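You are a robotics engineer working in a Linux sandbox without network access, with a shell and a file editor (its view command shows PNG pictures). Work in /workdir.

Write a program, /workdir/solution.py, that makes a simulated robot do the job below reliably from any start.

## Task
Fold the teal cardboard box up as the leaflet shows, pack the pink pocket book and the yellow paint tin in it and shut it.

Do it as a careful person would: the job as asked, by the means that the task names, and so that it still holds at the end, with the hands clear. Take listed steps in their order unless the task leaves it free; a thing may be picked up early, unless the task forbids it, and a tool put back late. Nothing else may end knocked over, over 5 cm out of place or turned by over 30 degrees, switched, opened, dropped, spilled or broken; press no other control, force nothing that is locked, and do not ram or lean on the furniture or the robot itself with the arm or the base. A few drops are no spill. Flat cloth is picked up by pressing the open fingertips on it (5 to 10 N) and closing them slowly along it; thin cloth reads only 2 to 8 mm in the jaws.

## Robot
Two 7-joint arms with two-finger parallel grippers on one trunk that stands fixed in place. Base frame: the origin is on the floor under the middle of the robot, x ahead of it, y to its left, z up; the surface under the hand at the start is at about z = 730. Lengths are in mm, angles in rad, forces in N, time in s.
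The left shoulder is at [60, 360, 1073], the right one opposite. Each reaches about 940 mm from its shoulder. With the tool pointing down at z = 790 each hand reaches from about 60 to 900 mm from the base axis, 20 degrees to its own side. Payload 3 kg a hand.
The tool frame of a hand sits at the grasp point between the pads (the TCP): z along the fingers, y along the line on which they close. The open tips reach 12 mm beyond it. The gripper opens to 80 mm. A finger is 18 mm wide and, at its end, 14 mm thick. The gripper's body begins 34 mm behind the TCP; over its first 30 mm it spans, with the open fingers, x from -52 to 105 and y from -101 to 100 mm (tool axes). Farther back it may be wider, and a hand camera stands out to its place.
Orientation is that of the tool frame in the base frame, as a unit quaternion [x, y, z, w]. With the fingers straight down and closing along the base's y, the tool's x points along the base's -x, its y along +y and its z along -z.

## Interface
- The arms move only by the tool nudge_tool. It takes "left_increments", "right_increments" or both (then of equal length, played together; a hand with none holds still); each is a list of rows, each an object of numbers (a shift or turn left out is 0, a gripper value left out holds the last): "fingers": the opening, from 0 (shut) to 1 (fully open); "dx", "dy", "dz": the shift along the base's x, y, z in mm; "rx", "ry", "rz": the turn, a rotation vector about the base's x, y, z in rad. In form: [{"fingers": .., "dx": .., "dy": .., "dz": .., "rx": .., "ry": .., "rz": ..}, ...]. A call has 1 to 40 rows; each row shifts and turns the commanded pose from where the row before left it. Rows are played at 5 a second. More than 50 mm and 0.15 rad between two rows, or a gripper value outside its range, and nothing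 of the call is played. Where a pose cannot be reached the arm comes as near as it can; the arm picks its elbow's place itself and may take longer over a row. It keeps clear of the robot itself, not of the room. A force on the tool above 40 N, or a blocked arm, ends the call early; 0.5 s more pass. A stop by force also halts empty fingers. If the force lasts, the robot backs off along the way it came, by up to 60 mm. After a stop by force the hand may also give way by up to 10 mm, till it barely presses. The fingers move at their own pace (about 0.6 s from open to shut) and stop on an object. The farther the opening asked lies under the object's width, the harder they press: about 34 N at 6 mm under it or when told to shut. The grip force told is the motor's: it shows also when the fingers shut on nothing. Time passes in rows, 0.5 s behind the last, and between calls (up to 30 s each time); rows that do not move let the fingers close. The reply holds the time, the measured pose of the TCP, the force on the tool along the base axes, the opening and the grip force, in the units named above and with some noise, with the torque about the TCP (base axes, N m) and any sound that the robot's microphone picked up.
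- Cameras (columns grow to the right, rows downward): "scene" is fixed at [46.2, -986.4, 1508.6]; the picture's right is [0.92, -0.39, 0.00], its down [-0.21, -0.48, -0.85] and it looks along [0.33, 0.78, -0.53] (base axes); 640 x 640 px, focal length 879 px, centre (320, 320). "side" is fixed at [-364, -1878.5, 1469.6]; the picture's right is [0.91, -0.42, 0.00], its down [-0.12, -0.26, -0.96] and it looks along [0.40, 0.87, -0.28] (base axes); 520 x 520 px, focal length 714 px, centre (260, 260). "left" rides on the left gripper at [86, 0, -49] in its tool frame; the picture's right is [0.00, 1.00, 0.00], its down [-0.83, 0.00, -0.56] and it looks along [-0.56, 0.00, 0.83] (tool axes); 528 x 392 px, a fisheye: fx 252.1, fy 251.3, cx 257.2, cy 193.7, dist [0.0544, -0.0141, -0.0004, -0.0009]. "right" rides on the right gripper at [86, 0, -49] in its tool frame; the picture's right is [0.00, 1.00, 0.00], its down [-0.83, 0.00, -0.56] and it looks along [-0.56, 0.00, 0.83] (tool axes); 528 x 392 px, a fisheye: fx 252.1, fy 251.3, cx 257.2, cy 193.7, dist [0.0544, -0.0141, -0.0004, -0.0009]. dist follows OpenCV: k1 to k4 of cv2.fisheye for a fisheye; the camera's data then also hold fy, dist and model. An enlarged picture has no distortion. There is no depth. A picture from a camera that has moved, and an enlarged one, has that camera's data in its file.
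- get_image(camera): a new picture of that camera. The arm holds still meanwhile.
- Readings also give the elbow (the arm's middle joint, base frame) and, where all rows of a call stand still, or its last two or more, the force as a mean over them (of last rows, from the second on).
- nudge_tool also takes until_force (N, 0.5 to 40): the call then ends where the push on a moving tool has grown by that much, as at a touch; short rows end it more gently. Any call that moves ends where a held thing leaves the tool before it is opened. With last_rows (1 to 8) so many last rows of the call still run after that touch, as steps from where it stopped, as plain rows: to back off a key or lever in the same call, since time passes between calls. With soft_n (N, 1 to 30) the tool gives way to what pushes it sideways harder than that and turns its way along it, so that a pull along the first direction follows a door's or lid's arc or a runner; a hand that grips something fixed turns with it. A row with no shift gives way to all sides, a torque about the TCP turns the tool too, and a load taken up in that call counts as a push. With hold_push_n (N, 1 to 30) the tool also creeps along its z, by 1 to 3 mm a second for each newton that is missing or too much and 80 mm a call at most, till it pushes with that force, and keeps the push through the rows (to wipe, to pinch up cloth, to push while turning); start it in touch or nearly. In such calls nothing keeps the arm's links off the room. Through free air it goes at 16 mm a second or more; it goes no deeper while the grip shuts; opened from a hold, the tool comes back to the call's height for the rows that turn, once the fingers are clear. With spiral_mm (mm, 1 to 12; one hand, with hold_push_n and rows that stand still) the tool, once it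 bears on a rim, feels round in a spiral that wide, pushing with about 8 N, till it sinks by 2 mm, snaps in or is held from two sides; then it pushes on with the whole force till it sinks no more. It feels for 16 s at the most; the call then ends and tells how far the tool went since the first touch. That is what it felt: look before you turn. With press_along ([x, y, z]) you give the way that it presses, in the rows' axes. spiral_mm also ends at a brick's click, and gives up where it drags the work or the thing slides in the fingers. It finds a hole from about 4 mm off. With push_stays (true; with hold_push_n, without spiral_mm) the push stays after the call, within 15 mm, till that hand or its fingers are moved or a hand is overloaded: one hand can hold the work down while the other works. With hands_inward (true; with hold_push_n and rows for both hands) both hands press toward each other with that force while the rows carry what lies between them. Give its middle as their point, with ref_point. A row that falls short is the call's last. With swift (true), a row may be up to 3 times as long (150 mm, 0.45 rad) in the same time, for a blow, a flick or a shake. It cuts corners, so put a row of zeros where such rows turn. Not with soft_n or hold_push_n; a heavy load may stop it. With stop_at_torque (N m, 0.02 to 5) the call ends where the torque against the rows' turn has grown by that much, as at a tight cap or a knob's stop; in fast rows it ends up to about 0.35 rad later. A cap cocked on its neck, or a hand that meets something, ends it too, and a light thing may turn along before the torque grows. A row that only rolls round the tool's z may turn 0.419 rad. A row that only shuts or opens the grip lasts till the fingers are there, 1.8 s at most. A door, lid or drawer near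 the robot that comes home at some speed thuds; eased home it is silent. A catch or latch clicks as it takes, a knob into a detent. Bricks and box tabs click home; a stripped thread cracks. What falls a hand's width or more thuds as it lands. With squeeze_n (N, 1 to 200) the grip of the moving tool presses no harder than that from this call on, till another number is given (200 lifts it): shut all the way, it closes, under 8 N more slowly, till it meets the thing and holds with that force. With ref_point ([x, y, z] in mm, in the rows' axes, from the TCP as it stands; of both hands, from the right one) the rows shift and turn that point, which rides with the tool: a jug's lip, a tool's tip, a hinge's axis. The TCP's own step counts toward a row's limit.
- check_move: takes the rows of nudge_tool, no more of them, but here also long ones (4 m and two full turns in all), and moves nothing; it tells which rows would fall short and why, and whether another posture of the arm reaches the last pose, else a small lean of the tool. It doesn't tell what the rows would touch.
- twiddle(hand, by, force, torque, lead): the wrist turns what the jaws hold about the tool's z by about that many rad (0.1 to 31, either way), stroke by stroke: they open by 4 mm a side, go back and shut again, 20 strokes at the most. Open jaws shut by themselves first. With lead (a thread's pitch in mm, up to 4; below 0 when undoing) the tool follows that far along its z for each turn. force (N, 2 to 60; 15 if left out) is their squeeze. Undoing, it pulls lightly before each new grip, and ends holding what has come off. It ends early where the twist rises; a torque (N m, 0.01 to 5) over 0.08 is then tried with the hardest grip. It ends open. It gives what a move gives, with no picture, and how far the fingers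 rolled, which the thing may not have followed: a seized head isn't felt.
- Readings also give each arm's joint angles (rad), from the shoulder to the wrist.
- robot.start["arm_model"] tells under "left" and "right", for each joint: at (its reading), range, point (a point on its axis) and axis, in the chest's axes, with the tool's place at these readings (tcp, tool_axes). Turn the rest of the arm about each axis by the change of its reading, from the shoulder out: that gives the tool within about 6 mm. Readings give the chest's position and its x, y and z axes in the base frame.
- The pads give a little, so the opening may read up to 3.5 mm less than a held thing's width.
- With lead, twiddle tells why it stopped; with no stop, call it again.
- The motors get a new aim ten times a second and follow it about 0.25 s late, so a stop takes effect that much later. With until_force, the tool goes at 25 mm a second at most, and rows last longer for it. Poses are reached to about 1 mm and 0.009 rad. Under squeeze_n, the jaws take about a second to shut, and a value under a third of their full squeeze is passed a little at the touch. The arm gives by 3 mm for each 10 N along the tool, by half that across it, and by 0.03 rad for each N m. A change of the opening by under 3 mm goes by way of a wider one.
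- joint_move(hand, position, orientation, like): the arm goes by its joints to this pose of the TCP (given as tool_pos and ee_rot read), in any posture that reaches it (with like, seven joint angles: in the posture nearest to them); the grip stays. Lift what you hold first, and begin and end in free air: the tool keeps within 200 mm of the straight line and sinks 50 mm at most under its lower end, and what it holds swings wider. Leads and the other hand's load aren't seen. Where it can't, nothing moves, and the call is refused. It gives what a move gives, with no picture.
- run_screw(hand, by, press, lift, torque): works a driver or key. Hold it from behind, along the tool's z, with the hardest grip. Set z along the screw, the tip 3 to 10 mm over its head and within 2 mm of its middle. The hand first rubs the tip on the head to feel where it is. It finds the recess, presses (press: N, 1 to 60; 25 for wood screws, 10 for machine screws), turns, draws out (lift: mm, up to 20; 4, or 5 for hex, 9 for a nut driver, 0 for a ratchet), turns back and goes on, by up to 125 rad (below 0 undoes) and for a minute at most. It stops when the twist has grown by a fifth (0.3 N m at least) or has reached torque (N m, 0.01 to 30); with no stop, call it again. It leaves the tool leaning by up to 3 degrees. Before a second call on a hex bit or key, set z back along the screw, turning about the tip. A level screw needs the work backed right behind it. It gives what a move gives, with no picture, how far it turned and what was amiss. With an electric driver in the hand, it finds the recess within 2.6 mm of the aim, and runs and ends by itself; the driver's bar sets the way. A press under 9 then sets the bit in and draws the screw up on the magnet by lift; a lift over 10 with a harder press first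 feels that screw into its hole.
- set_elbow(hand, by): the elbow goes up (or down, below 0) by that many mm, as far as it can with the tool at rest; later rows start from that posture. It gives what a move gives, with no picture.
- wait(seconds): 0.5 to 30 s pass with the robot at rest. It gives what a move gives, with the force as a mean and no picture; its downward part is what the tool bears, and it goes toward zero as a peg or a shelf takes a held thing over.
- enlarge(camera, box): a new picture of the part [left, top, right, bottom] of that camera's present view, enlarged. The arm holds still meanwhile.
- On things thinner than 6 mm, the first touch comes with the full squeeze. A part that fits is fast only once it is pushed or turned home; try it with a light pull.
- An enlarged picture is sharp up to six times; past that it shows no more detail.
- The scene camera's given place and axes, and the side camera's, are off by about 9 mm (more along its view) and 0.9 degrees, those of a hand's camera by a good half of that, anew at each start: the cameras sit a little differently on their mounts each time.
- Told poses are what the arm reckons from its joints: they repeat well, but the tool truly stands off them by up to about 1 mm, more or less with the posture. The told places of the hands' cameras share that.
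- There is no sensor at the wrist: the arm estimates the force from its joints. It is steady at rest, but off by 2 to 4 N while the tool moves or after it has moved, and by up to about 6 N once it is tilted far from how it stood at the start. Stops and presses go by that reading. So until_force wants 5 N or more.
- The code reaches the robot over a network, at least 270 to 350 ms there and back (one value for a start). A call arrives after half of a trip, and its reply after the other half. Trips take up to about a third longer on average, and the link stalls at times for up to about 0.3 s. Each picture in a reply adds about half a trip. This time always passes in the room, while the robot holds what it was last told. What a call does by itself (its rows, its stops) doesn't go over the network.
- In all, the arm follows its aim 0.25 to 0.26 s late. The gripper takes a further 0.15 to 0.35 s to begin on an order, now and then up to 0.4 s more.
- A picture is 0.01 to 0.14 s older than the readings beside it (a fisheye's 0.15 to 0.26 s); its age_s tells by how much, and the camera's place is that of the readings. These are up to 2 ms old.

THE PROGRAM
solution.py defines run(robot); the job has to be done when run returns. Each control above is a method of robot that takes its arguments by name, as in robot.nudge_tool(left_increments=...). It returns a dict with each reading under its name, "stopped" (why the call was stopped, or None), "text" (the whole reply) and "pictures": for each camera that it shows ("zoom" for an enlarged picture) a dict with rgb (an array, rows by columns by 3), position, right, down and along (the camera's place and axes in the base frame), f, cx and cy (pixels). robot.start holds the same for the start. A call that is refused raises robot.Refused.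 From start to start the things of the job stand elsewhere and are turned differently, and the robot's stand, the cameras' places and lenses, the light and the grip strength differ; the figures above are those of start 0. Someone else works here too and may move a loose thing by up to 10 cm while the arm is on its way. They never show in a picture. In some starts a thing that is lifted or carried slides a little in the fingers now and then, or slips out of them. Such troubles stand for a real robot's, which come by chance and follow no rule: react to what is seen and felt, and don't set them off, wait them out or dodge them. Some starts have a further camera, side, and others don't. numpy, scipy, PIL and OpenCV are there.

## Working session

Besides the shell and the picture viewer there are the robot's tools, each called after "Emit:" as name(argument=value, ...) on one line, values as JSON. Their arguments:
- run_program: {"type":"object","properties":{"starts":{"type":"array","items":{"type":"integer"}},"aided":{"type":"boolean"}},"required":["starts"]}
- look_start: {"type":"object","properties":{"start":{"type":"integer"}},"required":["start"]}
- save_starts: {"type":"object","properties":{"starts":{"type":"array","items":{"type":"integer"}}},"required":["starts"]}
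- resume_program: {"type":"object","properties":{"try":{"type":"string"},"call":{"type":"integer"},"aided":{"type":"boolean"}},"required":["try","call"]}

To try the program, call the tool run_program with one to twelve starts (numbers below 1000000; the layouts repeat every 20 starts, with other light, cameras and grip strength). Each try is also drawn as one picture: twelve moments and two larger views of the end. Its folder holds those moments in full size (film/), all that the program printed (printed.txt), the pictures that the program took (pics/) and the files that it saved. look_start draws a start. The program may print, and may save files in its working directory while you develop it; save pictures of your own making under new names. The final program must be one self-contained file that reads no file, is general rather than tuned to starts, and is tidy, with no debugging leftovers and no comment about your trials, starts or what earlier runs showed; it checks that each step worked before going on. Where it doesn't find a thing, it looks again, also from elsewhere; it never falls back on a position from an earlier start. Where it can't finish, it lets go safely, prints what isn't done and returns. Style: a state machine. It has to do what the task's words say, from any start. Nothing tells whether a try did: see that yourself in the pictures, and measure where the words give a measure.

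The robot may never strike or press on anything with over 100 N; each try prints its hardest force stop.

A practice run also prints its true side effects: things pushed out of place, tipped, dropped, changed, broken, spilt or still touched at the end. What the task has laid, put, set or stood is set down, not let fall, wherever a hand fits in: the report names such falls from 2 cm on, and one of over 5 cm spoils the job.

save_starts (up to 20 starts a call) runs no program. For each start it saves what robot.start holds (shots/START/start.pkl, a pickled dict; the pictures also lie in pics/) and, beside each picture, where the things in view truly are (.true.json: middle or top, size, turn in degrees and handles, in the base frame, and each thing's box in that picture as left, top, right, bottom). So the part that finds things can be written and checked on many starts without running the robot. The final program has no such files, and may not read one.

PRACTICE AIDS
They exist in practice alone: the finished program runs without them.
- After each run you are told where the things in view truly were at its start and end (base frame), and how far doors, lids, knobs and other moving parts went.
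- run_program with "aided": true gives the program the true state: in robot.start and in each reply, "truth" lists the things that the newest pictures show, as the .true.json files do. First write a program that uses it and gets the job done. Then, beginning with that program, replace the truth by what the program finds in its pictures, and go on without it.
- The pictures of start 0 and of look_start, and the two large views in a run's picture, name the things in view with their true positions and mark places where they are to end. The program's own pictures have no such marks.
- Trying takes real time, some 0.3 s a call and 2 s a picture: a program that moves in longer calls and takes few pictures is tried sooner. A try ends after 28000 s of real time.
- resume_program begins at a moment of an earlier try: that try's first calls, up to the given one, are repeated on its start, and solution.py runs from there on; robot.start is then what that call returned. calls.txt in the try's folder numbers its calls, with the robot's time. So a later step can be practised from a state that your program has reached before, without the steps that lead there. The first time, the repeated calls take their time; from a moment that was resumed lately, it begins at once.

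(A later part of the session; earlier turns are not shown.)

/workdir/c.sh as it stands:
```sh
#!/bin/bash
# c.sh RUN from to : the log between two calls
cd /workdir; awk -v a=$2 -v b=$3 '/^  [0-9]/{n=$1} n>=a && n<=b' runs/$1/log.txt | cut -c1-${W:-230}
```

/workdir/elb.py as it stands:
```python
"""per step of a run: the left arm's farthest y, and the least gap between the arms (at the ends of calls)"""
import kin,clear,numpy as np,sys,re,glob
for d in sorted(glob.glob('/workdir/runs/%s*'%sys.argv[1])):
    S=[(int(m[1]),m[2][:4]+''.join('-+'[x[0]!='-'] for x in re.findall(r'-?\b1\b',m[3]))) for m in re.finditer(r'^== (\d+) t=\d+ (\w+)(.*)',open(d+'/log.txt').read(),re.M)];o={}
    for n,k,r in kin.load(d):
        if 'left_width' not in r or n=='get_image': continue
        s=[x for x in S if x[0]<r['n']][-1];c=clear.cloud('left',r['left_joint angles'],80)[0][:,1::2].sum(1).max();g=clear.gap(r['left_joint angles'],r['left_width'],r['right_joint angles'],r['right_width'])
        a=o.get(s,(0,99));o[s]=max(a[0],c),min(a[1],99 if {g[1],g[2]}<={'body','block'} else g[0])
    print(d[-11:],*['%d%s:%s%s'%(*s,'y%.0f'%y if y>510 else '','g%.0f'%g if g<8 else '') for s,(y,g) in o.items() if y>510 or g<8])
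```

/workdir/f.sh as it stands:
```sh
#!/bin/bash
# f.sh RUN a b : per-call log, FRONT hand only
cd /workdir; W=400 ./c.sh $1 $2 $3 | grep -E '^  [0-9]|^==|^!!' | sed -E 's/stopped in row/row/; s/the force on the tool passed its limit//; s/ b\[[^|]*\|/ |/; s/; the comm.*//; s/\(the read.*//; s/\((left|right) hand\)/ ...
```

Emit:
run_program(starts=[14,5,8,9,10,11,17], aided=true)

```text
start 14: the program ran to its end; ended at 199 s after 102 calls; force stops 1, the hardest at 40 N; side effects: none; picture: runs/078_start14/film.png
truly, at the start (base frame, mm): teal cardboard box middle [379.0, -26.0, 731.0], turned 4.0 degrees; pink pocket book middle [283.0, 337.0, 740.0], turned 177.0 degrees; teal cardboard box inside top [379.0, -24.0, 733.0], turned 4.0 degrees; yellow paint tin middle [506.0, 461.0, 739.0], turned 80.0 degrees; box leaflet middle [657.0, 141.0, 863.0], turned -76.0 degrees; teal cardboard box right side middle [485.0, -19.0, 731.0], turned to -0.0 degrees (shut 90.0, open 0.0); teal cardboard box right back ear middle [478.0, 81.0, 731.0], turned to 0.0 degrees (shut 90.0, open 0.0); teal cardboard box right front ear middle [491.0, -121.0, 731.0], turned to -0.0 degrees (shut 90.0, open 0.0); teal cardboard box right lid wing middle [462.0, 179.0, 731.0], turned to 0.0 degrees (shut 90.0, open 0.0); teal cardboard box back wall middle [373.0, 75.0, 731.0], turned to -0.0 degrees (shut 90.0, open 0.0); teal cardboard box lid flap middle [361.0, 261.0, 731.0], turned to 0.0 degrees (shut 90.0, open 0.0); teal cardboard box front wall middle [386.0, -126.0, 731.0], turned to -0.0 degrees (shut 90.0, open 0.0); teal cardboard box wall top middle [387.0, -153.0, 731.0], turned to -0.0 degrees (shut 90.0, open 0.0); teal cardboard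 box lid middle [367.0, 170.0, 731.0], turned to 0.0 degrees (shut 90.0, open 0.0); teal cardboard box inner wall middle [389.0, -180.0, 731.0], turned to 0.0 degrees (shut 90.0, open 0.0); teal cardboard box left side middle [274.0, -32.0, 731.0], turned to -0.0 degrees (shut 90.0, open 0.0)
truly, at the end (base frame, mm): teal cardboard box middle [359.0, -27.0, 732.0], turned 0.0 degrees; pink pocket book middle [283.0, 337.0, 740.0], turned 177.0 degrees; teal cardboard box inside top [359.0, -25.0, 733.0], turned 0.0 degrees; yellow paint tin middle [506.0, 461.0, 739.0], turned 80.0 degrees; teal cardboard box right front ear middle [445.0, -130.0, 755.0], turned to -1.1 degrees (shut 90.0, open 0.0); teal cardboard box right back ear middle [446.0, 73.0, 755.0], turned to -1.1 degrees (shut 90.0, open 0.0); teal cardboard box right lid wing middle [455.0, 172.0, 732.0], turned to 0.2 degrees (shut 90.0, open 0.0); box leaflet middle [657.0, 141.0, 863.0], turned -76.0 degrees; teal cardboard box right side middle [445.0, -27.0, 755.0], turned to 80.2 degrees (shut 90.0, open 0.0); teal cardboard box wall top middle [359.0, -155.0, 732.0], turned to 0.5 degrees (shut 90.0, open 0.0); teal cardboard box lid middle [360.0, 169.0, 731.0], turned to 0.0 degrees (shut 90.0, open 0.0); teal cardboard box front wall middle [359.0, -128.0, 732.0], turned to -0.0 degrees (shut 90.0, open 0.0); teal cardboard box inner wall middle [359.0, -182.0, 732.0], turned to -0.0 degrees (shut 90.0, open 0.0); teal cardboard box back wall middle [360.0, 74.0, 732.0], turned to -0.0 degrees (shut 90.0, open 0.0); teal cardboard box lid flap middle [360.0, 260.0, 732.0], turned to 0.2 degrees (shut 90.0, open 0.0); teal cardboard box left front ear middle [261.0, -129.0, 749.0], turned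 to 0.0 degrees (shut 90.0, open 0.0)
truly, parts that move: teal cardboard box right side turns from 90 (shut) to 0 (open) degrees: -0 at the start, -0 to 136 on the way, 80.2 at the end; teal cardboard box right back ear turns from 90 (shut) to 0 (open) degrees: 0 at the start, -3 to 0.1 on the way, -1.1 at the end; teal cardboard box right front ear turns from 90 (shut) to 0 (open) degrees: -0 at the start, -3.1 to -0 on the way, -1.1 at the end; teal cardboard box right lid wing turns from 90 (shut) to 0 (open) degrees: 0 at the start, 0 to 0.2 on the way, 0.2 at the end; teal cardboard box back wall turns from 90 (shut) to 0 (open) degrees: -0 at the start, -0.1 to 0.1 on the way, -0 at the end; teal cardboard box lid flap turns from 90 (shut) to 0 (open) degrees: 0 at the start, 0 to 0.2 on the way, 0.2 at the end; teal cardboard box front wall turns from 90 (shut) to 0 (open) degrees: -0 at the start, -0.1 to 0.1 on the way, -0 at the end; teal cardboard box wall top turns from 90 (shut) to 0 (open) degrees: -0 at the start, -0 to 0.5 on the way, 0.5 at the end

start 5: the program ran to its end; ended at 828 s after 322 calls; force stops 0; side effects: none; picture: runs/078_start5/film.png
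truly, at the start (base frame, mm): teal cardboard box middle [523.0, -18.0, 731.0], turned 24.0 degrees; pink pocket book middle [474.0, 348.0, 740.0], turned -152.0 degrees; teal cardboard box inside top [522.0, -16.0, 733.0], turned 24.0 degrees; yellow paint tin middle [503.0, 467.0, 739.0], turned -58.0 degrees; teal cardboard box left side middle [426.0, -60.0, 731.0], turned to -0.0 degrees (shut 90.0, open 0.0); teal cardboard box left back ear middle [386.0, 32.0, 731.0], turned to 0.0 degrees (shut 90.0, open 0.0); teal cardboard box right lid wing middle [530.0, 203.0, 731.0], turned to 0.0 degrees (shut 90.0, open 0.0); teal cardboard box back wall middle [483.0, 75.0, 731.0], turned to -0.0 degrees (shut 90.0, open 0.0); teal cardboard box lid flap middle [408.0, 245.0, 731.0], turned to 0.0 degrees (shut 90.0, open 0.0); teal cardboard box left front ear middle [468.0, -154.0, 731.0], turned to -0.0 degrees (shut 90.0, open 0.0); teal cardboard box left lid wing middle [356.0, 127.0, 731.0], turned to 0.0 degrees (shut 90.0, open 0.0); teal cardboard box front wall middle [564.0, -110.0, 731.0], turned to -0.0 degrees (shut 90.0, open 0.0); teal cardboard box wall top middle [575.0, -135.0, 731.0], turned to -0.0 degrees (shut 90.0, open 0.0); teal cardboard box lid middle [444.0, 162.0, 731.0], turned to 0.0 degrees (shut 90.0, open 0.0); teal cardboard box inner wall middle [585.0, -160.0, 731.0], turned to 0.0 degrees (shut 90.0, open 0.0); teal cardboard box right side middle [620.0, 25.0, 731.0], turned to -0.0 degrees (shut 90.0, open 0.0)
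truly, at the end (base frame, mm): teal cardboard box middle [461.0, -62.0, 731.0], turned 0.0 degrees; pink pocket book middle [463.0, -88.0, 743.0], turned -180.0 degrees; teal cardboard box inside top [461.0, -61.0, 733.0], turned 0.0 degrees; yellow paint tin middle [464.0, -15.0, 742.0], turned 0.0 degrees; teal cardboard box wall top middle [462.0, -136.0, 780.0], turned to 86.0 degrees (shut 90.0, open 0.0); teal cardboard box right front ear middle [514.0, -136.0, 756.0], turned to 89.6 degrees (shut 90.0, open 0.0); teal cardboard box inner wall middle [462.0, -132.0, 756.0], turned to 93.1 degrees (shut 90.0, open 0.0); teal cardboard box front wall middle [462.0, -139.0, 756.0], turned to 89.4 degrees (shut 90.0, open 0.0); teal cardboard box lid flap middle [462.0, -128.0, 756.0], turned to 85.8 degrees (shut 90.0, open 0.0); teal cardboard box lid middle [461.0, -55.0, 778.0], turned to 93.9 degrees (shut 90.0, open 0.0); teal cardboard box left front ear middle [409.0, -136.0, 756.0], turned to 89.6 degrees (shut 90.0, open 0.0); teal cardboard box right lid wing middle [537.0, -58.0, 759.0], turned to 93.1 degrees (shut 90.0, open 0.0); teal cardboard box right side middle [543.0, -62.0, 756.0], turned to 89.5 degrees (shut 90.0, open 0.0); teal cardboard box left lid wing middle [385.0, -58.0, 759.0], turned to 91.9 degrees (shut 90.0, open 0.0); teal cardboard box back wall middle [461.0, 15.0, 756.0], turned to 87.5 degrees (shut 90.0, open 0.0); teal cardboard box right back ear middle [516.0, 11.0, 756.0], turned to 89.4 degrees (shut 90.0, open 0.0)
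truly, parts that move: teal cardboard box left side turns from 90 (shut) to 0 (open) degrees: -0 at the start, -0 to 145.1 on the way, 89.5 at the end; teal cardboard box left back ear turns from 90 (shut) to 0 (open) degrees: 0 at the start, -20.4 to 90.1 on the way, 89.4 at the end; teal cardboard box right lid wing turns from 90 (shut) to 0 (open) degrees: 0 at the start, 0 to 157.8 on the way, 93.1 at the end; teal cardboard box back wall turns from 90 (shut) to 0 (open) degrees: -0 at the start, -0.2 to 90.6 on the way, 87.5 at the end; teal cardboard box lid flap turns from 90 (shut) to 0 (open) degrees: 0 at the start, 0 to 132.1 on the way, 85.8 at the end; teal cardboard box left front ear turns from 90 (shut) to 0 (open) degrees: -0 at the start, -20.1 to 90.6 on the way, 89.6 at the end; teal cardboard box left lid wing turns from 90 (shut) to 0 (open) degrees: 0 at the start, 0 to 159.1 on the way, 91.9 at the end; teal cardboard box front wall turns from 90 (shut) to 0 (open) degrees: -0 at the start, -0 to 90.3 on the way, 89.4 at the end

start 8: the program ran to its end; ended at 785 s after 314 calls; force stops 1, the hardest at 40 N; side effects: none; picture: runs/078_start8/film.png
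truly, at the start (base frame, mm): teal cardboard box middle [478.0, -91.0, 731.0], turned -5.0 degrees; pink pocket book middle [467.0, 407.0, 740.0], turned -69.0 degrees; teal cardboard box inside top [478.0, -89.0, 733.0], turned -5.0 degrees; yellow paint tin middle [599.0, 356.0, 739.0], turned 105.0 degrees; teal cardboard box back wall middle [488.0, 10.0, 731.0], turned to -0.0 degrees (shut 90.0, open 0.0); teal cardboard box right side middle [583.0, -101.0, 731.0], turned to -0.0 degrees (shut 90.0, open 0.0); teal cardboard box left side middle [373.0, -81.0, 731.0], turned to -0.0 degrees (shut 90.0, open 0.0); teal cardboard box right back ear middle [593.0, -1.0, 731.0], turned to 0.0 degrees (shut 90.0, open 0.0); teal cardboard box front wall middle [468.0, -191.0, 731.0], turned to -0.0 degrees (shut 90.0, open 0.0); teal cardboard box left back ear middle [383.0, 19.0, 731.0], turned to 0.0 degrees (shut 90.0, open 0.0); teal cardboard box wall top middle [466.0, -218.0, 731.0], turned to -0.0 degrees (shut 90.0, open 0.0); teal cardboard box right front ear middle [573.0, -203.0, 731.0], turned to -0.0 degrees (shut 90.0, open 0.0); teal cardboard box left front ear middle [363.0, -183.0, 731.0], turned to -0.0 degrees (shut 90.0, open 0.0); teal cardboard box lid middle [497.0, 105.0, 731.0], turned to 0.0 degrees (shut 90.0, open 0.0); teal cardboard box inner wall middle [463.0, -245.0, 731.0], turned to 0.0 degrees (shut 90.0, open 0.0); teal cardboard box right lid wing middle [592.0, 99.0, 731.0], turned to 0.0 degrees (shut 90.0, open 0.0)
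truly, at the end (base frame, mm): teal cardboard box middle [455.0, -56.0, 731.0], turned -1.0 degrees; pink pocket book middle [454.0, -85.0, 743.0], turned 0.0 degrees; teal cardboard box inside top [455.0, -54.0, 733.0], turned -1.0 degrees; yellow paint tin middle [455.0, -13.0, 742.0], turned 180.0 degrees; teal cardboard box wall top middle [454.0, -129.0, 780.0], turned to 86.5 degrees (shut 90.0, open 0.0); teal cardboard box right front ear middle [507.0, -130.0, 756.0], turned to 89.6 degrees (shut 90.0, open 0.0); teal cardboard box front wall middle [454.0, -132.0, 756.0], turned to 89.4 degrees (shut 90.0, open 0.0); teal cardboard box lid flap middle [454.0, -121.0, 757.0], turned to 86.0 degrees (shut 90.0, open 0.0); teal cardboard box inner wall middle [454.0, -125.0, 756.0], turned to 92.7 degrees (shut 90.0, open 0.0); teal cardboard box lid middle [455.0, -48.0, 778.0], turned to 93.7 degrees (shut 90.0, open 0.0); teal cardboard box left front ear middle [402.0, -128.0, 756.0], turned to 89.6 degrees (shut 90.0, open 0.0); teal cardboard box right lid wing middle [531.0, -52.0, 760.0], turned to 93.5 degrees (shut 90.0, open 0.0); teal cardboard box right side middle [537.0, -57.0, 756.0], turned to 89.5 degrees (shut 90.0, open 0.0); teal cardboard box back wall middle [456.0, 22.0, 756.0], turned to 87.5 degrees (shut 90.0, open 0.0); teal cardboard box right back ear middle [511.0, 17.0, 756.0], turned to 89.4 degrees (shut 90.0, open 0.0); teal cardboard box left lid wing middle [378.0, -50.0, 760.0], turned to 91.0 degrees (shut 90.0, open 0.0)
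truly, parts that move: teal cardboard box back wall turns from 90 (shut) to 0 (open) degrees: -0 at the start, -0.2 to 90.6 on the way, 87.5 at the end; teal cardboard box right side turns from 90 (shut) to 0 (open) degrees: -0 at the start, -0 to 143.8 on the way, 89.5 at the end; teal cardboard box left side turns from 90 (shut) to 0 (open) degrees: -0 at the start, -0 to 142.6 on the way, 89.5 at the end; teal cardboard box right back ear turns from 90 (shut) to 0 (open) degrees: 0 at the start, -17 to 90.1 on the way, 89.4 at the end; teal cardboard box front wall turns from 90 (shut) to 0 (open) degrees: -0 at the start, -0 to 90.5 on the way, 89.4 at the end; teal cardboard box left back ear turns from 90 (shut) to 0 (open) degrees: 0 at the start, -13.7 to 90.1 on the way, 89.4 at the end; teal cardboard box wall top turns from 90 (shut) to 0 (open) degrees: -0 at the start, -0 to 98.1 on the way, 86.5 at the end; teal cardboard box right front ear turns from 90 (shut) to 0 (open) degrees: -0 at the start, -16.6 to 93.2 on the way, 89.6 at the end

start 9: the program ran to its end; ended at 815 s after 326 calls; force stops 0; side effects: none; picture: runs/078_start9/film.png
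truly, at the start (base frame, mm): teal cardboard box middle [587.0, 21.0, 731.0], turned 134.0 degrees; pink pocket book middle [443.0, 374.0, 740.0], turned -128.0 degrees; teal cardboard box inside top [586.0, 20.0, 733.0], turned 134.0 degrees; yellow paint tin middle [608.0, 332.0, 739.0], turned 35.0 degrees; teal cardboard box back wall middle [514.0, -49.0, 731.0], turned to -0.0 degrees (shut 90.0, open 0.0); teal cardboard box lid middle [446.0, -115.0, 731.0], turned to 0.0 degrees (shut 90.0, open 0.0); teal cardboard box right lid wing middle [377.0, -48.0, 731.0], turned to 0.0 degrees (shut 90.0, open 0.0); teal cardboard box right back ear middle [442.0, 28.0, 731.0], turned to 0.0 degrees (shut 90.0, open 0.0); teal cardboard box left lid wing middle [509.0, -186.0, 731.0], turned to 0.0 degrees (shut 90.0, open 0.0); teal cardboard box left back ear middle [588.0, -125.0, 731.0], turned to 0.0 degrees (shut 90.0, open 0.0); teal cardboard box lid flap middle [380.0, -178.0, 731.0], turned to 0.0 degrees (shut 90.0, open 0.0); teal cardboard box right side middle [514.0, 97.0, 731.0], turned to 0.0 degrees (shut 90.0, open 0.0); teal cardboard box left side middle [660.0, -55.0, 731.0], turned to -0.0 degrees (shut 90.0, open 0.0); teal cardboard box right front ear middle [588.0, 168.0, 731.0], turned to -0.0 degrees (shut 90.0, open 0.0); teal cardboard box front wall middle [660.0, 91.0, 731.0], turned to -0.0 degrees (shut 90.0, open 0.0); teal cardboard box left front ear middle [734.0, 16.0, 731.0], turned to -0.0 degrees (shut 90.0, open 0.0)
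truly, at the end (base frame, mm): teal cardboard box middle [493.0, 54.0, 731.0], turned 180.0 degrees; pink pocket book middle [496.0, 83.0, 743.0], turned 180.0 degrees; teal cardboard box inside top [493.0, 52.0, 733.0], turned 180.0 degrees; yellow paint tin middle [496.0, 8.0, 742.0], turned -1.0 degrees; teal cardboard box wall top middle [493.0, 127.0, 780.0], turned to 86.1 degrees (shut 90.0, open 0.0); teal cardboard box front wall middle [493.0, 130.0, 756.0], turned to 89.4 degrees (shut 90.0, open 0.0); teal cardboard box inner wall middle [493.0, 123.0, 756.0], turned to 93.1 degrees (shut 90.0, open 0.0); teal cardboard box lid flap middle [493.0, 119.0, 757.0], turned to 85.9 degrees (shut 90.0, open 0.0); teal cardboard box lid middle [493.0, 47.0, 778.0], turned to 93.8 degrees (shut 90.0, open 0.0); teal cardboard box right front ear middle [440.0, 127.0, 756.0], turned to 89.6 degrees (shut 90.0, open 0.0); teal cardboard box left front ear middle [545.0, 127.0, 756.0], turned to 89.6 degrees (shut 90.0, open 0.0); teal cardboard box right lid wing middle [416.0, 49.0, 759.0], turned to 91.0 degrees (shut 90.0, open 0.0); teal cardboard box left lid wing middle [568.0, 49.0, 759.0], turned to 93.8 degrees (shut 90.0, open 0.0); teal cardboard box back wall middle [492.0, -24.0, 756.0], turned to 87.5 degrees (shut 90.0, open 0.0); teal cardboard box right side middle [411.0, 54.0, 756.0], turned to 89.5 degrees (shut 90.0, open 0.0); teal cardboard box left side middle [574.0, 53.0, 756.0], turned to 89.5 degrees (shut 90.0, open 0.0)
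truly, parts that move: teal cardboard box back wall turns from 90 (shut) to 0 (open) degrees: -0 at the start, -0.2 to 90.5 on the way, 87.5 at the end; teal cardboard box lid turns from 90 (shut) to 0 (open) degrees: 0 at the start, -1.1 to 93.9 on the way, 93.8 at the end; teal cardboard box right lid wing turns from 90 (shut) to 0 (open) degrees: 0 at the start, 0 to 159.8 on the way, 91 at the end; teal cardboard box right back ear turns from 90 (shut) to 0 (open) degrees: 0 at the start, -19.5 to 90.1 on the way, 89.4 at the end; teal cardboard box left lid wing turns from 90 (shut) to 0 (open) degrees: 0 at the start, 0 to 159.2 on the way, 93.8 at the end; teal cardboard box left back ear turns from 90 (shut) to 0 (open) degrees: 0 at the start, -18.1 to 90.1 on the way, 89.4 at the end; teal cardboard box lid flap turns from 90 (shut) to 0 (open) degrees: 0 at the start, 0 to 134 on the way, 85.9 at the end; teal cardboard box right side turns from 90 (shut) to 0 (open) degrees: 0 at the start, 0 to 144.8 on the way, 89.5 at the end

start 10: the program ran to its end; ended at 844 s after 333 calls; force stops 0; side effects: none; picture: runs/078_start10/film.png
truly, at the start (base frame, mm): teal cardboard box middle [473.0, 3.0, 731.0], turned 16.0 degrees; pink pocket book middle [328.0, 425.0, 740.0], turned -173.0 degrees; teal cardboard box inside top [472.0, 5.0, 733.0], turned 16.0 degrees; yellow paint tin middle [672.0, 416.0, 739.0], turned 107.0 degrees; teal cardboard box lid flap middle [391.0, 279.0, 731.0], turned to 0.0 degrees (shut 90.0, open 0.0); teal cardboard box lid middle [417.0, 192.0, 731.0], turned to 0.0 degrees (shut 90.0, open 0.0); teal cardboard box right lid wing middle [508.0, 221.0, 731.0], turned to 0.0 degrees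 (shut 90.0, open 0.0); teal cardboard box front wall middle [501.0, -93.0, 731.0], turned to -0.0 degrees (shut 90.0, open 0.0); teal cardboard box wall top middle [509.0, -120.0, 731.0], turned to -0.0 degrees (shut 90.0, open 0.0); teal cardboard box left lid wing middle [325.0, 167.0, 731.0], turned to 0.0 degrees (shut 90.0, open 0.0); teal cardboard box inner wall middle [517.0, -145.0, 731.0], turned to 0.0 degrees (shut 90.0, open 0.0); teal cardboard box left side middle [371.0, -27.0, 731.0], turned to -0.0 degrees (shut 90.0, open 0.0); teal cardboard box left front ear middle [401.0, -125.0, 731.0], turned to -0.0 degrees (shut 90.0, open 0.0); teal cardboard box right side middle [574.0, 33.0, 731.0], turned to -0.0 degrees (shut 90.0, open 0.0); teal cardboard box right front ear middle [603.0, -65.0, 731.0], turned to -0.0 degrees (shut 90.0, open 0.0); box leaflet middle [731.0, 35.0, 863.0], turned -94.0 degrees
truly, at the end (base frame, mm): teal cardboard box middle [405.0, -56.0, 731.0], turned 0.0 degrees; pink pocket book middle [407.0, -83.0, 743.0], turned -179.0 degrees; teal cardboard box inside top [405.0, -54.0, 733.0], turned 0.0 degrees; yellow paint tin middle [406.0, -9.0, 742.0], turned 180.0 degrees; teal cardboard box wall top middle [406.0, -129.0, 780.0], turned to 85.8 degrees (shut 90.0, open 0.0); teal cardboard box right front ear middle [458.0, -129.0, 756.0], turned to 89.6 degrees (shut 90.0, open 0.0); teal cardboard box front wall middle [406.0, -133.0, 756.0], turned to 89.4 degrees (shut 90.0, open 0.0); teal cardboard box inner wall middle [406.0, -126.0, 756.0], turned to 93.3 degrees (shut 90.0, open 0.0); teal cardboard box lid flap middle [406.0, -121.0, 756.0], turned to 86.0 degrees (shut 90.0, open 0.0); teal cardboard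 box right lid wing middle [481.0, -51.0, 759.0], turned to 93.8 degrees (shut 90.0, open 0.0); teal cardboard box right side middle [487.0, -56.0, 756.0], turned to 89.5 degrees (shut 90.0, open 0.0); teal cardboard box lid middle [405.0, -49.0, 777.0], turned to 93.8 degrees (shut 90.0, open 0.0); teal cardboard box right back ear middle [460.0, 18.0, 756.0], turned to 89.4 degrees (shut 90.0, open 0.0); teal cardboard box left front ear middle [353.0, -129.0, 756.0], turned to 89.6 degrees (shut 90.0, open 0.0); teal cardboard box back wall middle [405.0, 22.0, 756.0], turned to 87.9 degrees (shut 90.0, open 0.0); teal cardboard box left lid wing middle [329.0, -52.0, 759.0], turned to 91.2 degrees (shut 90.0, open 0.0)
truly, parts that move: teal cardboard box lid flap turns from 90 (shut) to 0 (open) degrees: 0 at the start, 0 to 134.1 on the way, 86 at the end; teal cardboard box lid turns from 90 (shut) to 0 (open) degrees: 0 at the start, -1.1 to 93.8 on the way, 93.8 at the end; teal cardboard box right lid wing turns from 90 (shut) to 0 (open) degrees: 0 at the start, 0 to 159 on the way, 93.8 at the end; teal cardboard box front wall turns from 90 (shut) to 0 (open) degrees: -0 at the start, -0 to 90.5 on the way, 89.4 at the end; teal cardboard box wall top turns from 90 (shut) to 0 (open) degrees: -0 at the start, -0 to 97.6 on the way, 85.8 at the end; teal cardboard box left lid wing turns from 90 (shut) to 0 (open) degrees: 0 at the start, 0 to 159.3 on the way, 91.2 at the end; teal cardboard box inner wall turns from 90 (shut) to 0 (open) degrees: 0 at the start, -0.5 to 108.9 on the way, 93.3 at the end; teal cardboard box left side turns from 90 (shut) to 0 (open) degrees: -0 at the start, -0 to 144.9 on the way, 89.5 at the end

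start 11: the program ran to its end; ended at 757 s after 296 calls; force stops 0; side effects: none; picture: runs/078_start11/film.png
truly, at the start (base frame, mm): teal cardboard box middle [476.0, -94.0, 731.0], turned -7.0 degrees; pink pocket book middle [380.0, 308.0, 740.0], turned -3.0 degrees; teal cardboard box inside top [476.0, -93.0, 733.0], turned -7.0 degrees; yellow paint tin middle [417.0, 420.0, 739.0], turned 97.0 degrees; box leaflet middle [785.0, 35.0, 863.0], turned -80.0 degrees; teal cardboard box right back ear middle [592.0, -7.0, 731.0], turned to 0.0 degrees (shut 90.0, open 0.0); teal cardboard box right side middle [581.0, -107.0, 731.0], turned to -0.0 degrees (shut 90.0, open 0.0); teal cardboard box right lid wing middle [594.0, 93.0, 731.0], turned to 0.0 degrees (shut 90.0, open 0.0); teal cardboard box lid flap middle [509.0, 191.0, 731.0], turned to 0.0 degrees (shut 90.0, open 0.0); teal cardboard box back wall middle [487.0, 6.0, 731.0], turned to -0.0 degrees (shut 90.0, open 0.0); teal cardboard box right front ear middle [569.0, -208.0, 731.0], turned to -0.0 degrees (shut 90.0, open 0.0); teal cardboard box lid middle [499.0, 101.0, 731.0], turned to 0.0 degrees (shut 90.0, open 0.0); teal cardboard box left lid wing middle [404.0, 115.0, 731.0], turned to 0.0 degrees (shut 90.0, open 0.0); brown sample album middle [679.0, -412.0, 1096.0], turned -90.0 degrees; teal cardboard box front wall middle [464.0, -194.0, 731.0], turned to -0.0 degrees (shut 90.0, open 0.0); teal cardboard box left back ear middle [383.0, 18.0, 731.0], turned to 0.0 degrees (shut 90.0, open 0.0)
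truly, at the end (base frame, mm): teal cardboard box middle [450.0, -52.0, 731.0], turned 1.0 degrees; pink pocket book middle [455.0, -80.0, 743.0], turned 1.0 degrees; teal cardboard box inside top [450.0, -51.0, 733.0], turned 1.0 degrees; yellow paint tin middle [455.0, -6.0, 742.0], turned 1.0 degrees; teal cardboard box wall top middle [451.0, -126.0, 780.0], turned to 86.4 degrees (shut 90.0, open 0.0); teal cardboard box right front ear middle [504.0, -125.0, 756.0], turned to 89.6 degrees (shut 90.0, open 0.0); teal cardboard box lid flap middle [451.0, -118.0, 758.0], turned to 86.2 degrees (shut 90.0, open 0.0); teal cardboard box front wall middle [451.0, -129.0, 756.0], turned to 89.4 degrees (shut 90.0, open 0.0); teal cardboard box inner wall middle [451.0, -122.0, 756.0], turned to 92.7 degrees (shut 90.0, open 0.0); teal cardboard box lid middle [450.0, -45.0, 778.0], turned to 93.4 degrees (shut 90.0, open 0.0); teal cardboard box left front ear middle [399.0, -126.0, 756.0], turned to 89.6 degrees (shut 90.0, open 0.0); teal cardboard box right lid wing middle [526.0, -47.0, 760.0], turned to 93.6 degrees (shut 90.0, open 0.0); teal cardboard box right side middle [532.0, -52.0, 756.0], turned to 89.5 degrees (shut 90.0, open 0.0); teal cardboard box right back ear middle [504.0, 22.0, 756.0], turned to 89.4 degrees (shut 90.0, open 0.0); teal cardboard box back wall middle [450.0, 25.0, 756.0], turned to 87.4 degrees (shut 90.0, open 0.0); teal cardboard box left lid wing middle [374.0, -49.0, 760.0], turned to 92.2 degrees (shut 90.0, open 0.0)
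truly, parts that move: teal cardboard box right back ear turns from 90 (shut) to 0 (open) degrees: 0 at the start, -11.5 to 90 on the way, 89.4 at the end; teal cardboard box right side turns from 90 (shut) to 0 (open) degrees: -0 at the start, -0 to 141.6 on the way, 89.5 at the end; teal cardboard box right lid wing turns from 90 (shut) to 0 (open) degrees: 0 at the start, 0 to 158.9 on the way, 93.6 at the end; teal cardboard box lid flap turns from 90 (shut) to 0 (open) degrees: 0 at the start, 0 to 132.2 on the way, 86.2 at the end; teal cardboard box back wall turns from 90 (shut) to 0 (open) degrees: -0 at the start, -0.2 to 90.5 on the way, 87.4 at the end; teal cardboard box right front ear turns from 90 (shut) to 0 (open) degrees: -0 at the start, -11.2 to 90.7 on the way, 89.6 at the end; teal cardboard box lid turns from 90 (shut) to 0 (open) degrees: 0 at the start, -0.9 to 93.6 on the way, 93.4 at the end; teal cardboard box left lid wing turns from 90 (shut) to 0 (open) degrees: 0 at the start, 0 to 158.8 on the way, 92.2 at the end

start 17: the program ran to its end; ended at 790 s after 325 calls; force stops 0; side effects: none; picture: runs/078_start17/film.png
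truly, at the start (base frame, mm): teal cardboard box middle [579.0, -40.0, 731.0], turned 24.0 degrees; pink pocket book middle [538.0, 355.0, 740.0], turned -80.0 degrees; teal cardboard box inside top [578.0, -38.0, 733.0], turned 24.0 degrees; yellow paint tin middle [667.0, 391.0, 739.0], turned -125.0 degrees; teal cardboard box left side middle [483.0, -83.0, 731.0], turned to 0.0 degrees (shut 90.0, open 0.0); teal cardboard box left back ear middle [442.0, 8.0, 731.0], turned to 0.0 degrees (shut 90.0, open 0.0); teal cardboard box back wall middle [537.0, 52.0, 731.0], turned to -0.0 degrees (shut 90.0, open 0.0); teal cardboard box left front ear middle [525.0, -177.0, 731.0], turned to -0.0 degrees (shut 90.0, open 0.0); teal cardboard box left lid wing middle [410.0, 102.0, 731.0], turned to 0.0 degrees (shut 90.0, open 0.0); teal cardboard box front wall middle [620.0, -132.0, 731.0], turned to -0.0 degrees (shut 90.0, open 0.0); teal cardboard box lid middle [498.0, 139.0, 731.0], turned to -0.0 degrees (shut 90.0, open 0.0); teal cardboard box wall top middle [632.0, -157.0, 731.0], turned to -0.0 degrees (shut 90.0, open 0.0); teal cardboard box right side middle [675.0, 3.0, 731.0], turned to -0.0 degrees (shut 90.0, open 0.0); teal cardboard box right back ear middle [634.0, 95.0, 731.0], turned to 0.0 degrees (shut 90.0, open 0.0); teal cardboard box inner wall middle [643.0, -181.0, 731.0], turned to -0.0 degrees (shut 90.0, open 0.0); teal cardboard box lid flap middle [461.0, 222.0, 731.0], turned to 0.0 degrees (shut 90.0, open 0.0)
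truly, at the end (base frame, mm): teal cardboard box middle [557.0, -53.0, 731.0], turned -1.0 degrees; pink pocket book middle [559.0, -81.0, 743.0], turned 179.0 degrees; teal cardboard box inside top [557.0, -51.0, 733.0], turned -1.0 degrees; yellow paint tin middle [559.0, -9.0, 742.0], turned 179.0 degrees; teal cardboard box wall top middle [556.0, -126.0, 780.0], turned to 85.9 degrees (shut 90.0, open 0.0); teal cardboard box front wall middle [555.0, -129.0, 756.0], turned to 89.4 degrees (shut 90.0, open 0.0); teal cardboard box inner wall middle [556.0, -122.0, 756.0], turned to 93.2 degrees (shut 90.0, open 0.0); teal cardboard box lid flap middle [556.0, -118.0, 757.0], turned to 86.0 degrees (shut 90.0, open 0.0); teal cardboard box right front ear middle [608.0, -127.0, 756.0], turned to 89.6 degrees (shut 90.0, open 0.0); teal cardboard box lid middle [557.0, -45.0, 778.0], turned to 93.7 degrees (shut 90.0, open 0.0); teal cardboard box left front ear middle [503.0, -125.0, 756.0], turned to 89.6 degrees (shut 90.0, open 0.0); teal cardboard box right lid wing middle [633.0, -49.0, 760.0], turned to 93.4 degrees (shut 90.0, open 0.0); teal cardboard box left lid wing middle [480.0, -47.0, 760.0], turned to 91.4 degrees (shut 90.0, open 0.0); teal cardboard box back wall middle [558.0, 25.0, 756.0], turned to 87.5 degrees (shut 90.0, open 0.0); teal cardboard box right side middle [638.0, -54.0, 756.0], turned to 89.5 degrees (shut 90.0, open 0.0); teal cardboard box left side middle [475.0, -51.0, 756.0], turned to 89.5 degrees (shut 90.0, open 0.0)
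truly, parts that move: teal cardboard box left side turns from 90 (shut) to 0 (open) degrees: 0 at the start, 0 to 144.2 on the way, 89.5 at the end; teal cardboard box left back ear turns from 90 (shut) to 0 (open) degrees: 0 at the start, -18 to 90.4 on the way, 89.4 at the end; teal cardboard box back wall turns from 90 (shut) to 0 (open) degrees: -0 at the start, -0.2 to 90.5 on the way, 87.5 at the end; teal cardboard box left front ear turns from 90 (shut) to 0 (open) degrees: -0 at the start, -17.6 to 90.7 on the way, 89.6 at the end; teal cardboard box left lid wing turns from 90 (shut) to 0 (open) degrees: 0 at the start, 0 to 159.3 on the way, 91.4 at the end; teal cardboard box front wall turns from 90 (shut) to 0 (open) degrees: -0 at the start, -0 to 90.5 on the way, 89.4 at the end; teal cardboard box lid turns from 90 (shut) to 0 (open) degrees: -0 at the start, -1 to 93.7 on the way, 93.7 at the end; teal cardboard box wall top turns from 90 (shut) to 0 (open) degrees: -0 at the start, -0 to 97.9 on the way, 85.9 at the end
```

```bash
cd /workdir && ./s.sh 078; python3 elb.py 078
```

```text
#### 078_start10 333 843.3: 0SURVEY>x473,ya16 12PLACE->x401,y-30,ya2 24SIDE->sN49 40SIDE+>sF78 55SIDE->sN88,-10,-9 68SIDE+>sF85 82EAR+->84 93EAR++>86 103EAR-+>85 115EAR-->86 126ROLL>fr52,x391 153ROLL{cc}>fr90 176PLACE0>x404 186LATCH 196PLACE-154>y-143 208WING->95,x394 225WING+>94 241FLAP>fl77 258PLACE054>x405,y-50 270FINDbook(-76,475,7) 274SLIDEbook 278FINDbook(-21,454,7) 281CARRYbook{touch} 291FINDbook(1,-30,-0) 294FINDtin(270,464,-73) 296CARRYtin{touch} 305FINDtin(0,43,-0) 311SHUT>ba83(-4.5),li100(+6.6),fl79(-7.3),eNb84(-5.0),eFb82(-7.6),x403(-2.5),y-59(-3.5) !! The box is folded, packed and shut.
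#### 078_start11 296 756.7: 0SURVEY>x475,y-94,ya-7 12PLACE->x445,y-45 23SIDE->sN46 38SIDE+>sF79 53SIDE->sN86 66SIDE+ 79EAR+->84 90EAR++>eFb102(+15.8) 100EAR-+>85,eFb102(+15.8) 112EAR-->86,eFb102(+15.9) 123ROLL{left}{left}{left}{left}{cc}>fr90,eFb102(+16.9) 154LATCH>eFb102(+16.9) 164PLACE-154>eFb94(+9.0),x448,y-148 175WING->95,x442 192WING+>95 207FLAP>fl76 224PLACE054>x448,y-48 236FINDbook(-67,355,-4) 240CARRYbook{touch} 250FINDbook(2,-32,1) 253FINDtin(-28,465,-84) 255CARRYtin 257FINDtin(28,439,86) 259CARRYtin{touch} 268FINDtin(2,42,-1) 274SHUT>ba84,li98(+4.7),fl78(-8.4),eNb83(-6.3),eFb84(-5.2),x447(-3.1),y-55(-2.9) !! The box is folded, packed and shut.
#### 078_start14 102 199.0: 0SURVEY>x380,y-25 12PLACE->x356 23SIDE->sN55(+8.0) 38PLACE+>sN56(+9.0),x331 48SIDE+>sN56(+9.5),eNf-4(-4.1),sF80 64PLACE0{40N}>sN57(+10.2),x359 76SIDE- !! stray 1050 !! Could not fold a side wall up: the box has moved>sN57(+10.5) 84SIDE- !! stray 975 !! Could not fold a side wall up: the box has moved>sN57(+10.2),eNf-4(-4.0) 90SIDE- !! stray 925 !! Could not fold a side wall up: the box has moved>sN58(+11.0),eNf-4(-4.4) 96SIDE- !! stray 950 !! Could not fold a side wall up: the box has moved>sN58(+11.6),eNf-4(-4.4) !! Not done: fold a side wall up; fold an ear in; fold the front wall over the ears; press the tabs of the front wall home; fold a wing of the lid up;
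#### 078_start17 325 789.4: 0SURVEY>x579,y-40,ya24 12FINDbook(124,377,76) 16SLIDEbook 20FINDbook(118,413,76) 27PLACE->x573,y-48,ya4 38SIDE->sN37 53PLACE+>x554 63SIDE+>sF78 80SIDE->sN86,-8 93SIDE+>sF85 106EAR+->86 117EAR++>85 127EAR-+>eNb90(+4.7) 139EAR-->86,eNb90(+4.8) 149ROLL{left}{left}{left}{cc}>fr90,eNb90(+6.0) 176LATCH 186PLACE-154>x578,y-145 197WING->95,x573 214PLACE+154>x553,y-153 225WING+>94,x547 241FLAP>fl76 258PLACE054>x556,y-50 269FINDbook(-44,435,-80) 273CARRYbook{touch} 283FINDbook(-0,-30,-0) 286FINDtin(106,441,54) 288CARRYtin{touch} 297FINDtin(-1,43,1) 303SHUT>ba82(-5.3),li95,fl79(-7.4),eNb85(-4.3),x554(-2.5),y-57(-4.2) !! The box is folded, packed and shut.
#### 078_start5 322 827.9: 0SURVEY>x523,y-18,ya24 12FINDbook(101,354,4) 16SLIDEbook 20FINDbook(72,391,4) 27PLACE->x468,y-46,ya5 39PLACE->x456 50SIDE->sN49 65SIDE+>sF79 80SIDE->sN87 93SIDE+>sF85 106EAR+->85 117EAR++>eFb96(+12.1) 127EAR-+>87,eFb96(+12.2) 139EAR-->86,eFb97(+12.3) 149ROLL{left}{left}{left}{cc}>fr90,87 177LATCH 187PLACE-154>y-148 198WING->96,x450 215WING+>94 230FLAP>fl78 247PLACE054>x462,y-56 259FINDbook(-30,425,28) 263CARRYbook{touch} 273FINDbook(-1,-31,-0) 276FINDtin(41,520,-58) 278SLIDEtin 282FINDtin(41,457,-57) 285CARRYtin{touch} 294FINDtin(1,44,-1) 300SHUT>ba82(-6.0),li96,fl78(-7.5),eFb83(-6.1),x459(-2.8),y-67(-4.8) !! The box is folded, packed and shut.
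#### 078_start8 314 785.0: 0SURVEY>x477,y-90,ya-5 12PLACE->y-51 23SIDE->sN46 38PLACE+>x450,y-43 48SIDE+>sF78 64SIDE->sN85 78SIDE+>sF85 91EAR+->85 102EAR++>87 112EAR-+>86 124EAR-->86 135ROLL{40N}>fr90,eFb89(+4.1) 163LATCH{cc} 173PLACE-154>x480,y-143 184WING->94,x475 201PLACE+154>x448,y-154 212WING+>94 229FLAP>fl78 246PLACE054>x454,y-52 258FINDbook(8,462,-69) 262CARRYbook{touch} 272FINDbook(-0,-30,0) 275FINDtin(142,410,-75) 277CARRYtin{touch} 286FINDtin(-1,44,0) 292SHUT>ba82(-5.5),li98(+4.0),fl78(-7.8),eNb85(-4.4),eFb84(-5.7),x452(-3.7),y-59(-2.8) !! The box is folded, packed and shut.
#### 078_start9 326 815.0: 0SURVEY>x588,y21,ya134 12PLACE->x530,y26,ya164 25PLACE->x501,ya175 36PLACE->x488 45SIDE->sN50 61SIDE+>sF79 76SIDE->sN86 89SIDE+>sF86 102EAR+->84 113EAR++>83 123EAR-+>86 135EAR-->85 146ROLL{left} !! Could not fold the front wall over the ears: its inner part has caught>fr50,eNf90(+4.7),eFf90(+4.7) 168ROLL{left}{cc}>fr90 190LATCH 200PLACE-154>x492,y147 211WING->96,x485 227WING+>94 242FLAP>fl76 259PLACE054>x493,y48 270FINDbook(-50,-324,52) 274CARRYbook{touch} 284FINDbook(2,-32,0) 287FINDtin(118,-284,36) 289CARRYtin{touch} 298FINDtin(2,42,0) 304SHUT>ba86,li91,fl80(-5.8),eNb85(-4.5),wN96(+5.5),eFb83(-6.1),y56 !! The box is folded, packed and shut.
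078_start10 153ROLL:g2 296CARR:y524
078_start11
078_start14 0SURV:y514
078_start17
/078_start5 278SLID:y518
/078_start8 262CARR:y515
/078_start9 304SHUT:y519
```

```bash
cd /workdir && for a in "10 138 149" "9 157 164" "8 147 159"; do set -- $a; ./f.sh 078_start$1 $2 $3 | sed -E 's/ (s[NF]|e[NF][fb]|x|ya|ba|li)=-?[0-9]+//g; s/ : the held thing//' | cut -c1-110; done; cat tmp/t2.py | cut -c1-250
```

```text
  138 f[-35 -65 38] e[-0. 0.9 2.7] F[0 2 5] w28 | fr=89 to=98 in=45
  139 | in=46
  140 f[-42 -67 23] e[0.5 0.4 1.7] F[-1 0 3] w32 | y=-33 in=56
  141 f[-42 -65 23] e[-0.2 0.2 0.6] F[-1 1 0] w29 | y=-29 in=61 z=1
  142 f[-42 -67 23] e[0.1 0. 0.9] F[-1 0 2] w26 | to=95 in=65
  143 f[-42 -69 25] e[0.4 0.1 1.2] F[-2 3 1] w23 | y=-31 to=84 in=79
  144 f[-42 -71 27] e[0.3 -0.3 1.2] F[-2 1 0] w17 | to=75 in=94 ti=1 z=2
  145 f[-42 -72 28] e[-0.1 0.6 0.6] F[-2 2 0] w14 | to=71 in=102
  146 f[-41 -73 20] e[0.7 0.1 3.6] F[-3 -1 10] w14 | in=103 ti=0 z=0
  147 f[-42 -73 20] e[0. 0.3 3.9] F[-4 0 10] w10 | y=-29 to=70 in=108
  148 f[-42 -73 20] e[0.1 0.2 3.8] F[-3 -1 10] w9 | fr=90 to=73 z=1
  149 f[-42 -73 20] e[0.3 -0.1 1.9] F[-1 -1 4] w59 | y=-39 fr=82 to=63 in=62 z=0
== 149 t=356 INSPECT 
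  157 f[-35 -65 38] e[-0.1 0.9 2.1] F[1 1 4] w27 | fr=90 to=98 in=47
  158 | y=18 z=1 in=60
  159 f[-42 -67 22] e[-0. -0.2 0.5] F[1 -1 0] w31 | y=24 fr=89
  160 f[-42 -65 23] e[-0.1 0.3 0.6] F[1 -2 -1] w28 | y=21 to=95 in=64
  161 f[-42 -67 24] e[-0.2 0.4 1.2] F[1 0 0] w37 | y=23 fr=88 z=0 to=76 in=77 ## row 2 left the tool
  162 f[-42 -67 22] e[0.2 0.3 -0.5] F[0 -1 1] w24 | y=20 fr=89 z=1 to=83 in=83
  163 f[-42 -69 24] e[-0.2 0. 0. ] F[0 -1 1] w32 | y=26 z=0 to=76 in=79
  164 f[-42 -69 26] e[-0.1 -0.3 0. ] F[1 -1 1] w80 | fr=58 to=60 in=52
!! Could not fold the front wall over the ears: its inner part has caught. Looking again.
== 164 t=388 INSPECT 
  147 f[-35 -61 52] e[-0.1 4.5 16. ] F[0 0 2] w38 | fr=90 to=97 in=14 ## row 16 :  at 40 N 
  148 f[-35 -66 36] e[0.4 0.3 0.1] F[-1 2 2] w29 | in=47
  149 | y=-49
  150 f[-41 -68 21] e[0.9 -0.8 -0. ] F[1 -3 2] w32 | y=-50 in=57
  151 f[-41 -66 22] e[1.1 -0.9 -0.4] F[1 -2 0] w29 | y=-47 to=96 in=62 z=1
  152 f[-41 -69 22] e[0.8 -1.5 -0. ] F[0 -3 0] w25 | y=-48 fr=89 to=90 in=72
  153 f[-41 -70 24] e[0.8 -1.3 -0.4] F[0 -2 -2] w21 | to=79 in=87 ti=1
  154 f[-41 -72 25] e[0.5 -1.2 -0.2] F[0 -3 0] w17 | to=75 in=95 z=2
  155 f[-41 -74 27] e[1.3 -1.3 -0.4] F[0 -2 -1] w14 | to=71 in=102 ti=2 z=3
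  156 f[-41 -74 19] e[1.4 -1. 2.9] F[-1 -2 8] w14 | to=70 in=104 ti=0 z=0
  157 f[-41 -74 19] e[0.9 -0.9 2.9] F[-2 -3 7] w10 | y=-47 in=108
  158 f[-41 -74 19] e[0.9 -0.6 3.1] F[-2 -3 6] w9 | y=-46 fr=90 to=74 in=107 z=1
  159 f[-41 -74 18] e[0.6 -1.3 -0.3] F[0 0 -3] w59 | to=80 in=99
== 159 t=375 INSPECT 
exec(open('/workdir/off.py').read())
def stray(views,box,far):
    points=box.to_base(lattice(np.arange(-170,171,5),np.arange(-230,361,5)).reshape(-1,3));points=points[points[:,0]<far];a=[]
    for view in views:
        teal=cv2.erode(view.teal.astype(np.uint8),np.ones((7,7),np.uint8))
        p=points[view.sees(points)&(view.sample(teal,view.project(points))>.5)]
        a.append(25*np.isinf(box.cast(view.eye,p-view.eye)[0]).sum() if len(p) else 0)
    return max(a)
for run in sys.argv[1:]:
    V,S=runviews(run);ns=sorted(V);out=[]
    for i,(n,(step,J,A)) in enumerate(S):
        name=step[2][0][1]
        if name in('SURVEY','FIND','SLIDE') or J['box'] is None: continue
        end=S[i+1][0] if i+1<len(S) else 9999
        k=[m for m in ns if n<m<=end][-2:]
        if len(k)<2 or i+1==len(S): continue
        b=Box((S[i+1][1][1] if name=='INSPECT' else J)['box'][1]);vs=[V[m]() for m in k];far=J['table'][2][3][:,0].min()
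        d=lambda r:min(stray(vs,b.changed({'x':b['x']+r*cos(a),'y':b['y']+r*sin(a)}),far) for a in range(0,360,45))
        out.append('%s %d/%d/%d'%(name[:3],stray(vs,b,far),d(12),d(30)))
    print(run,' | '.join(out))
```

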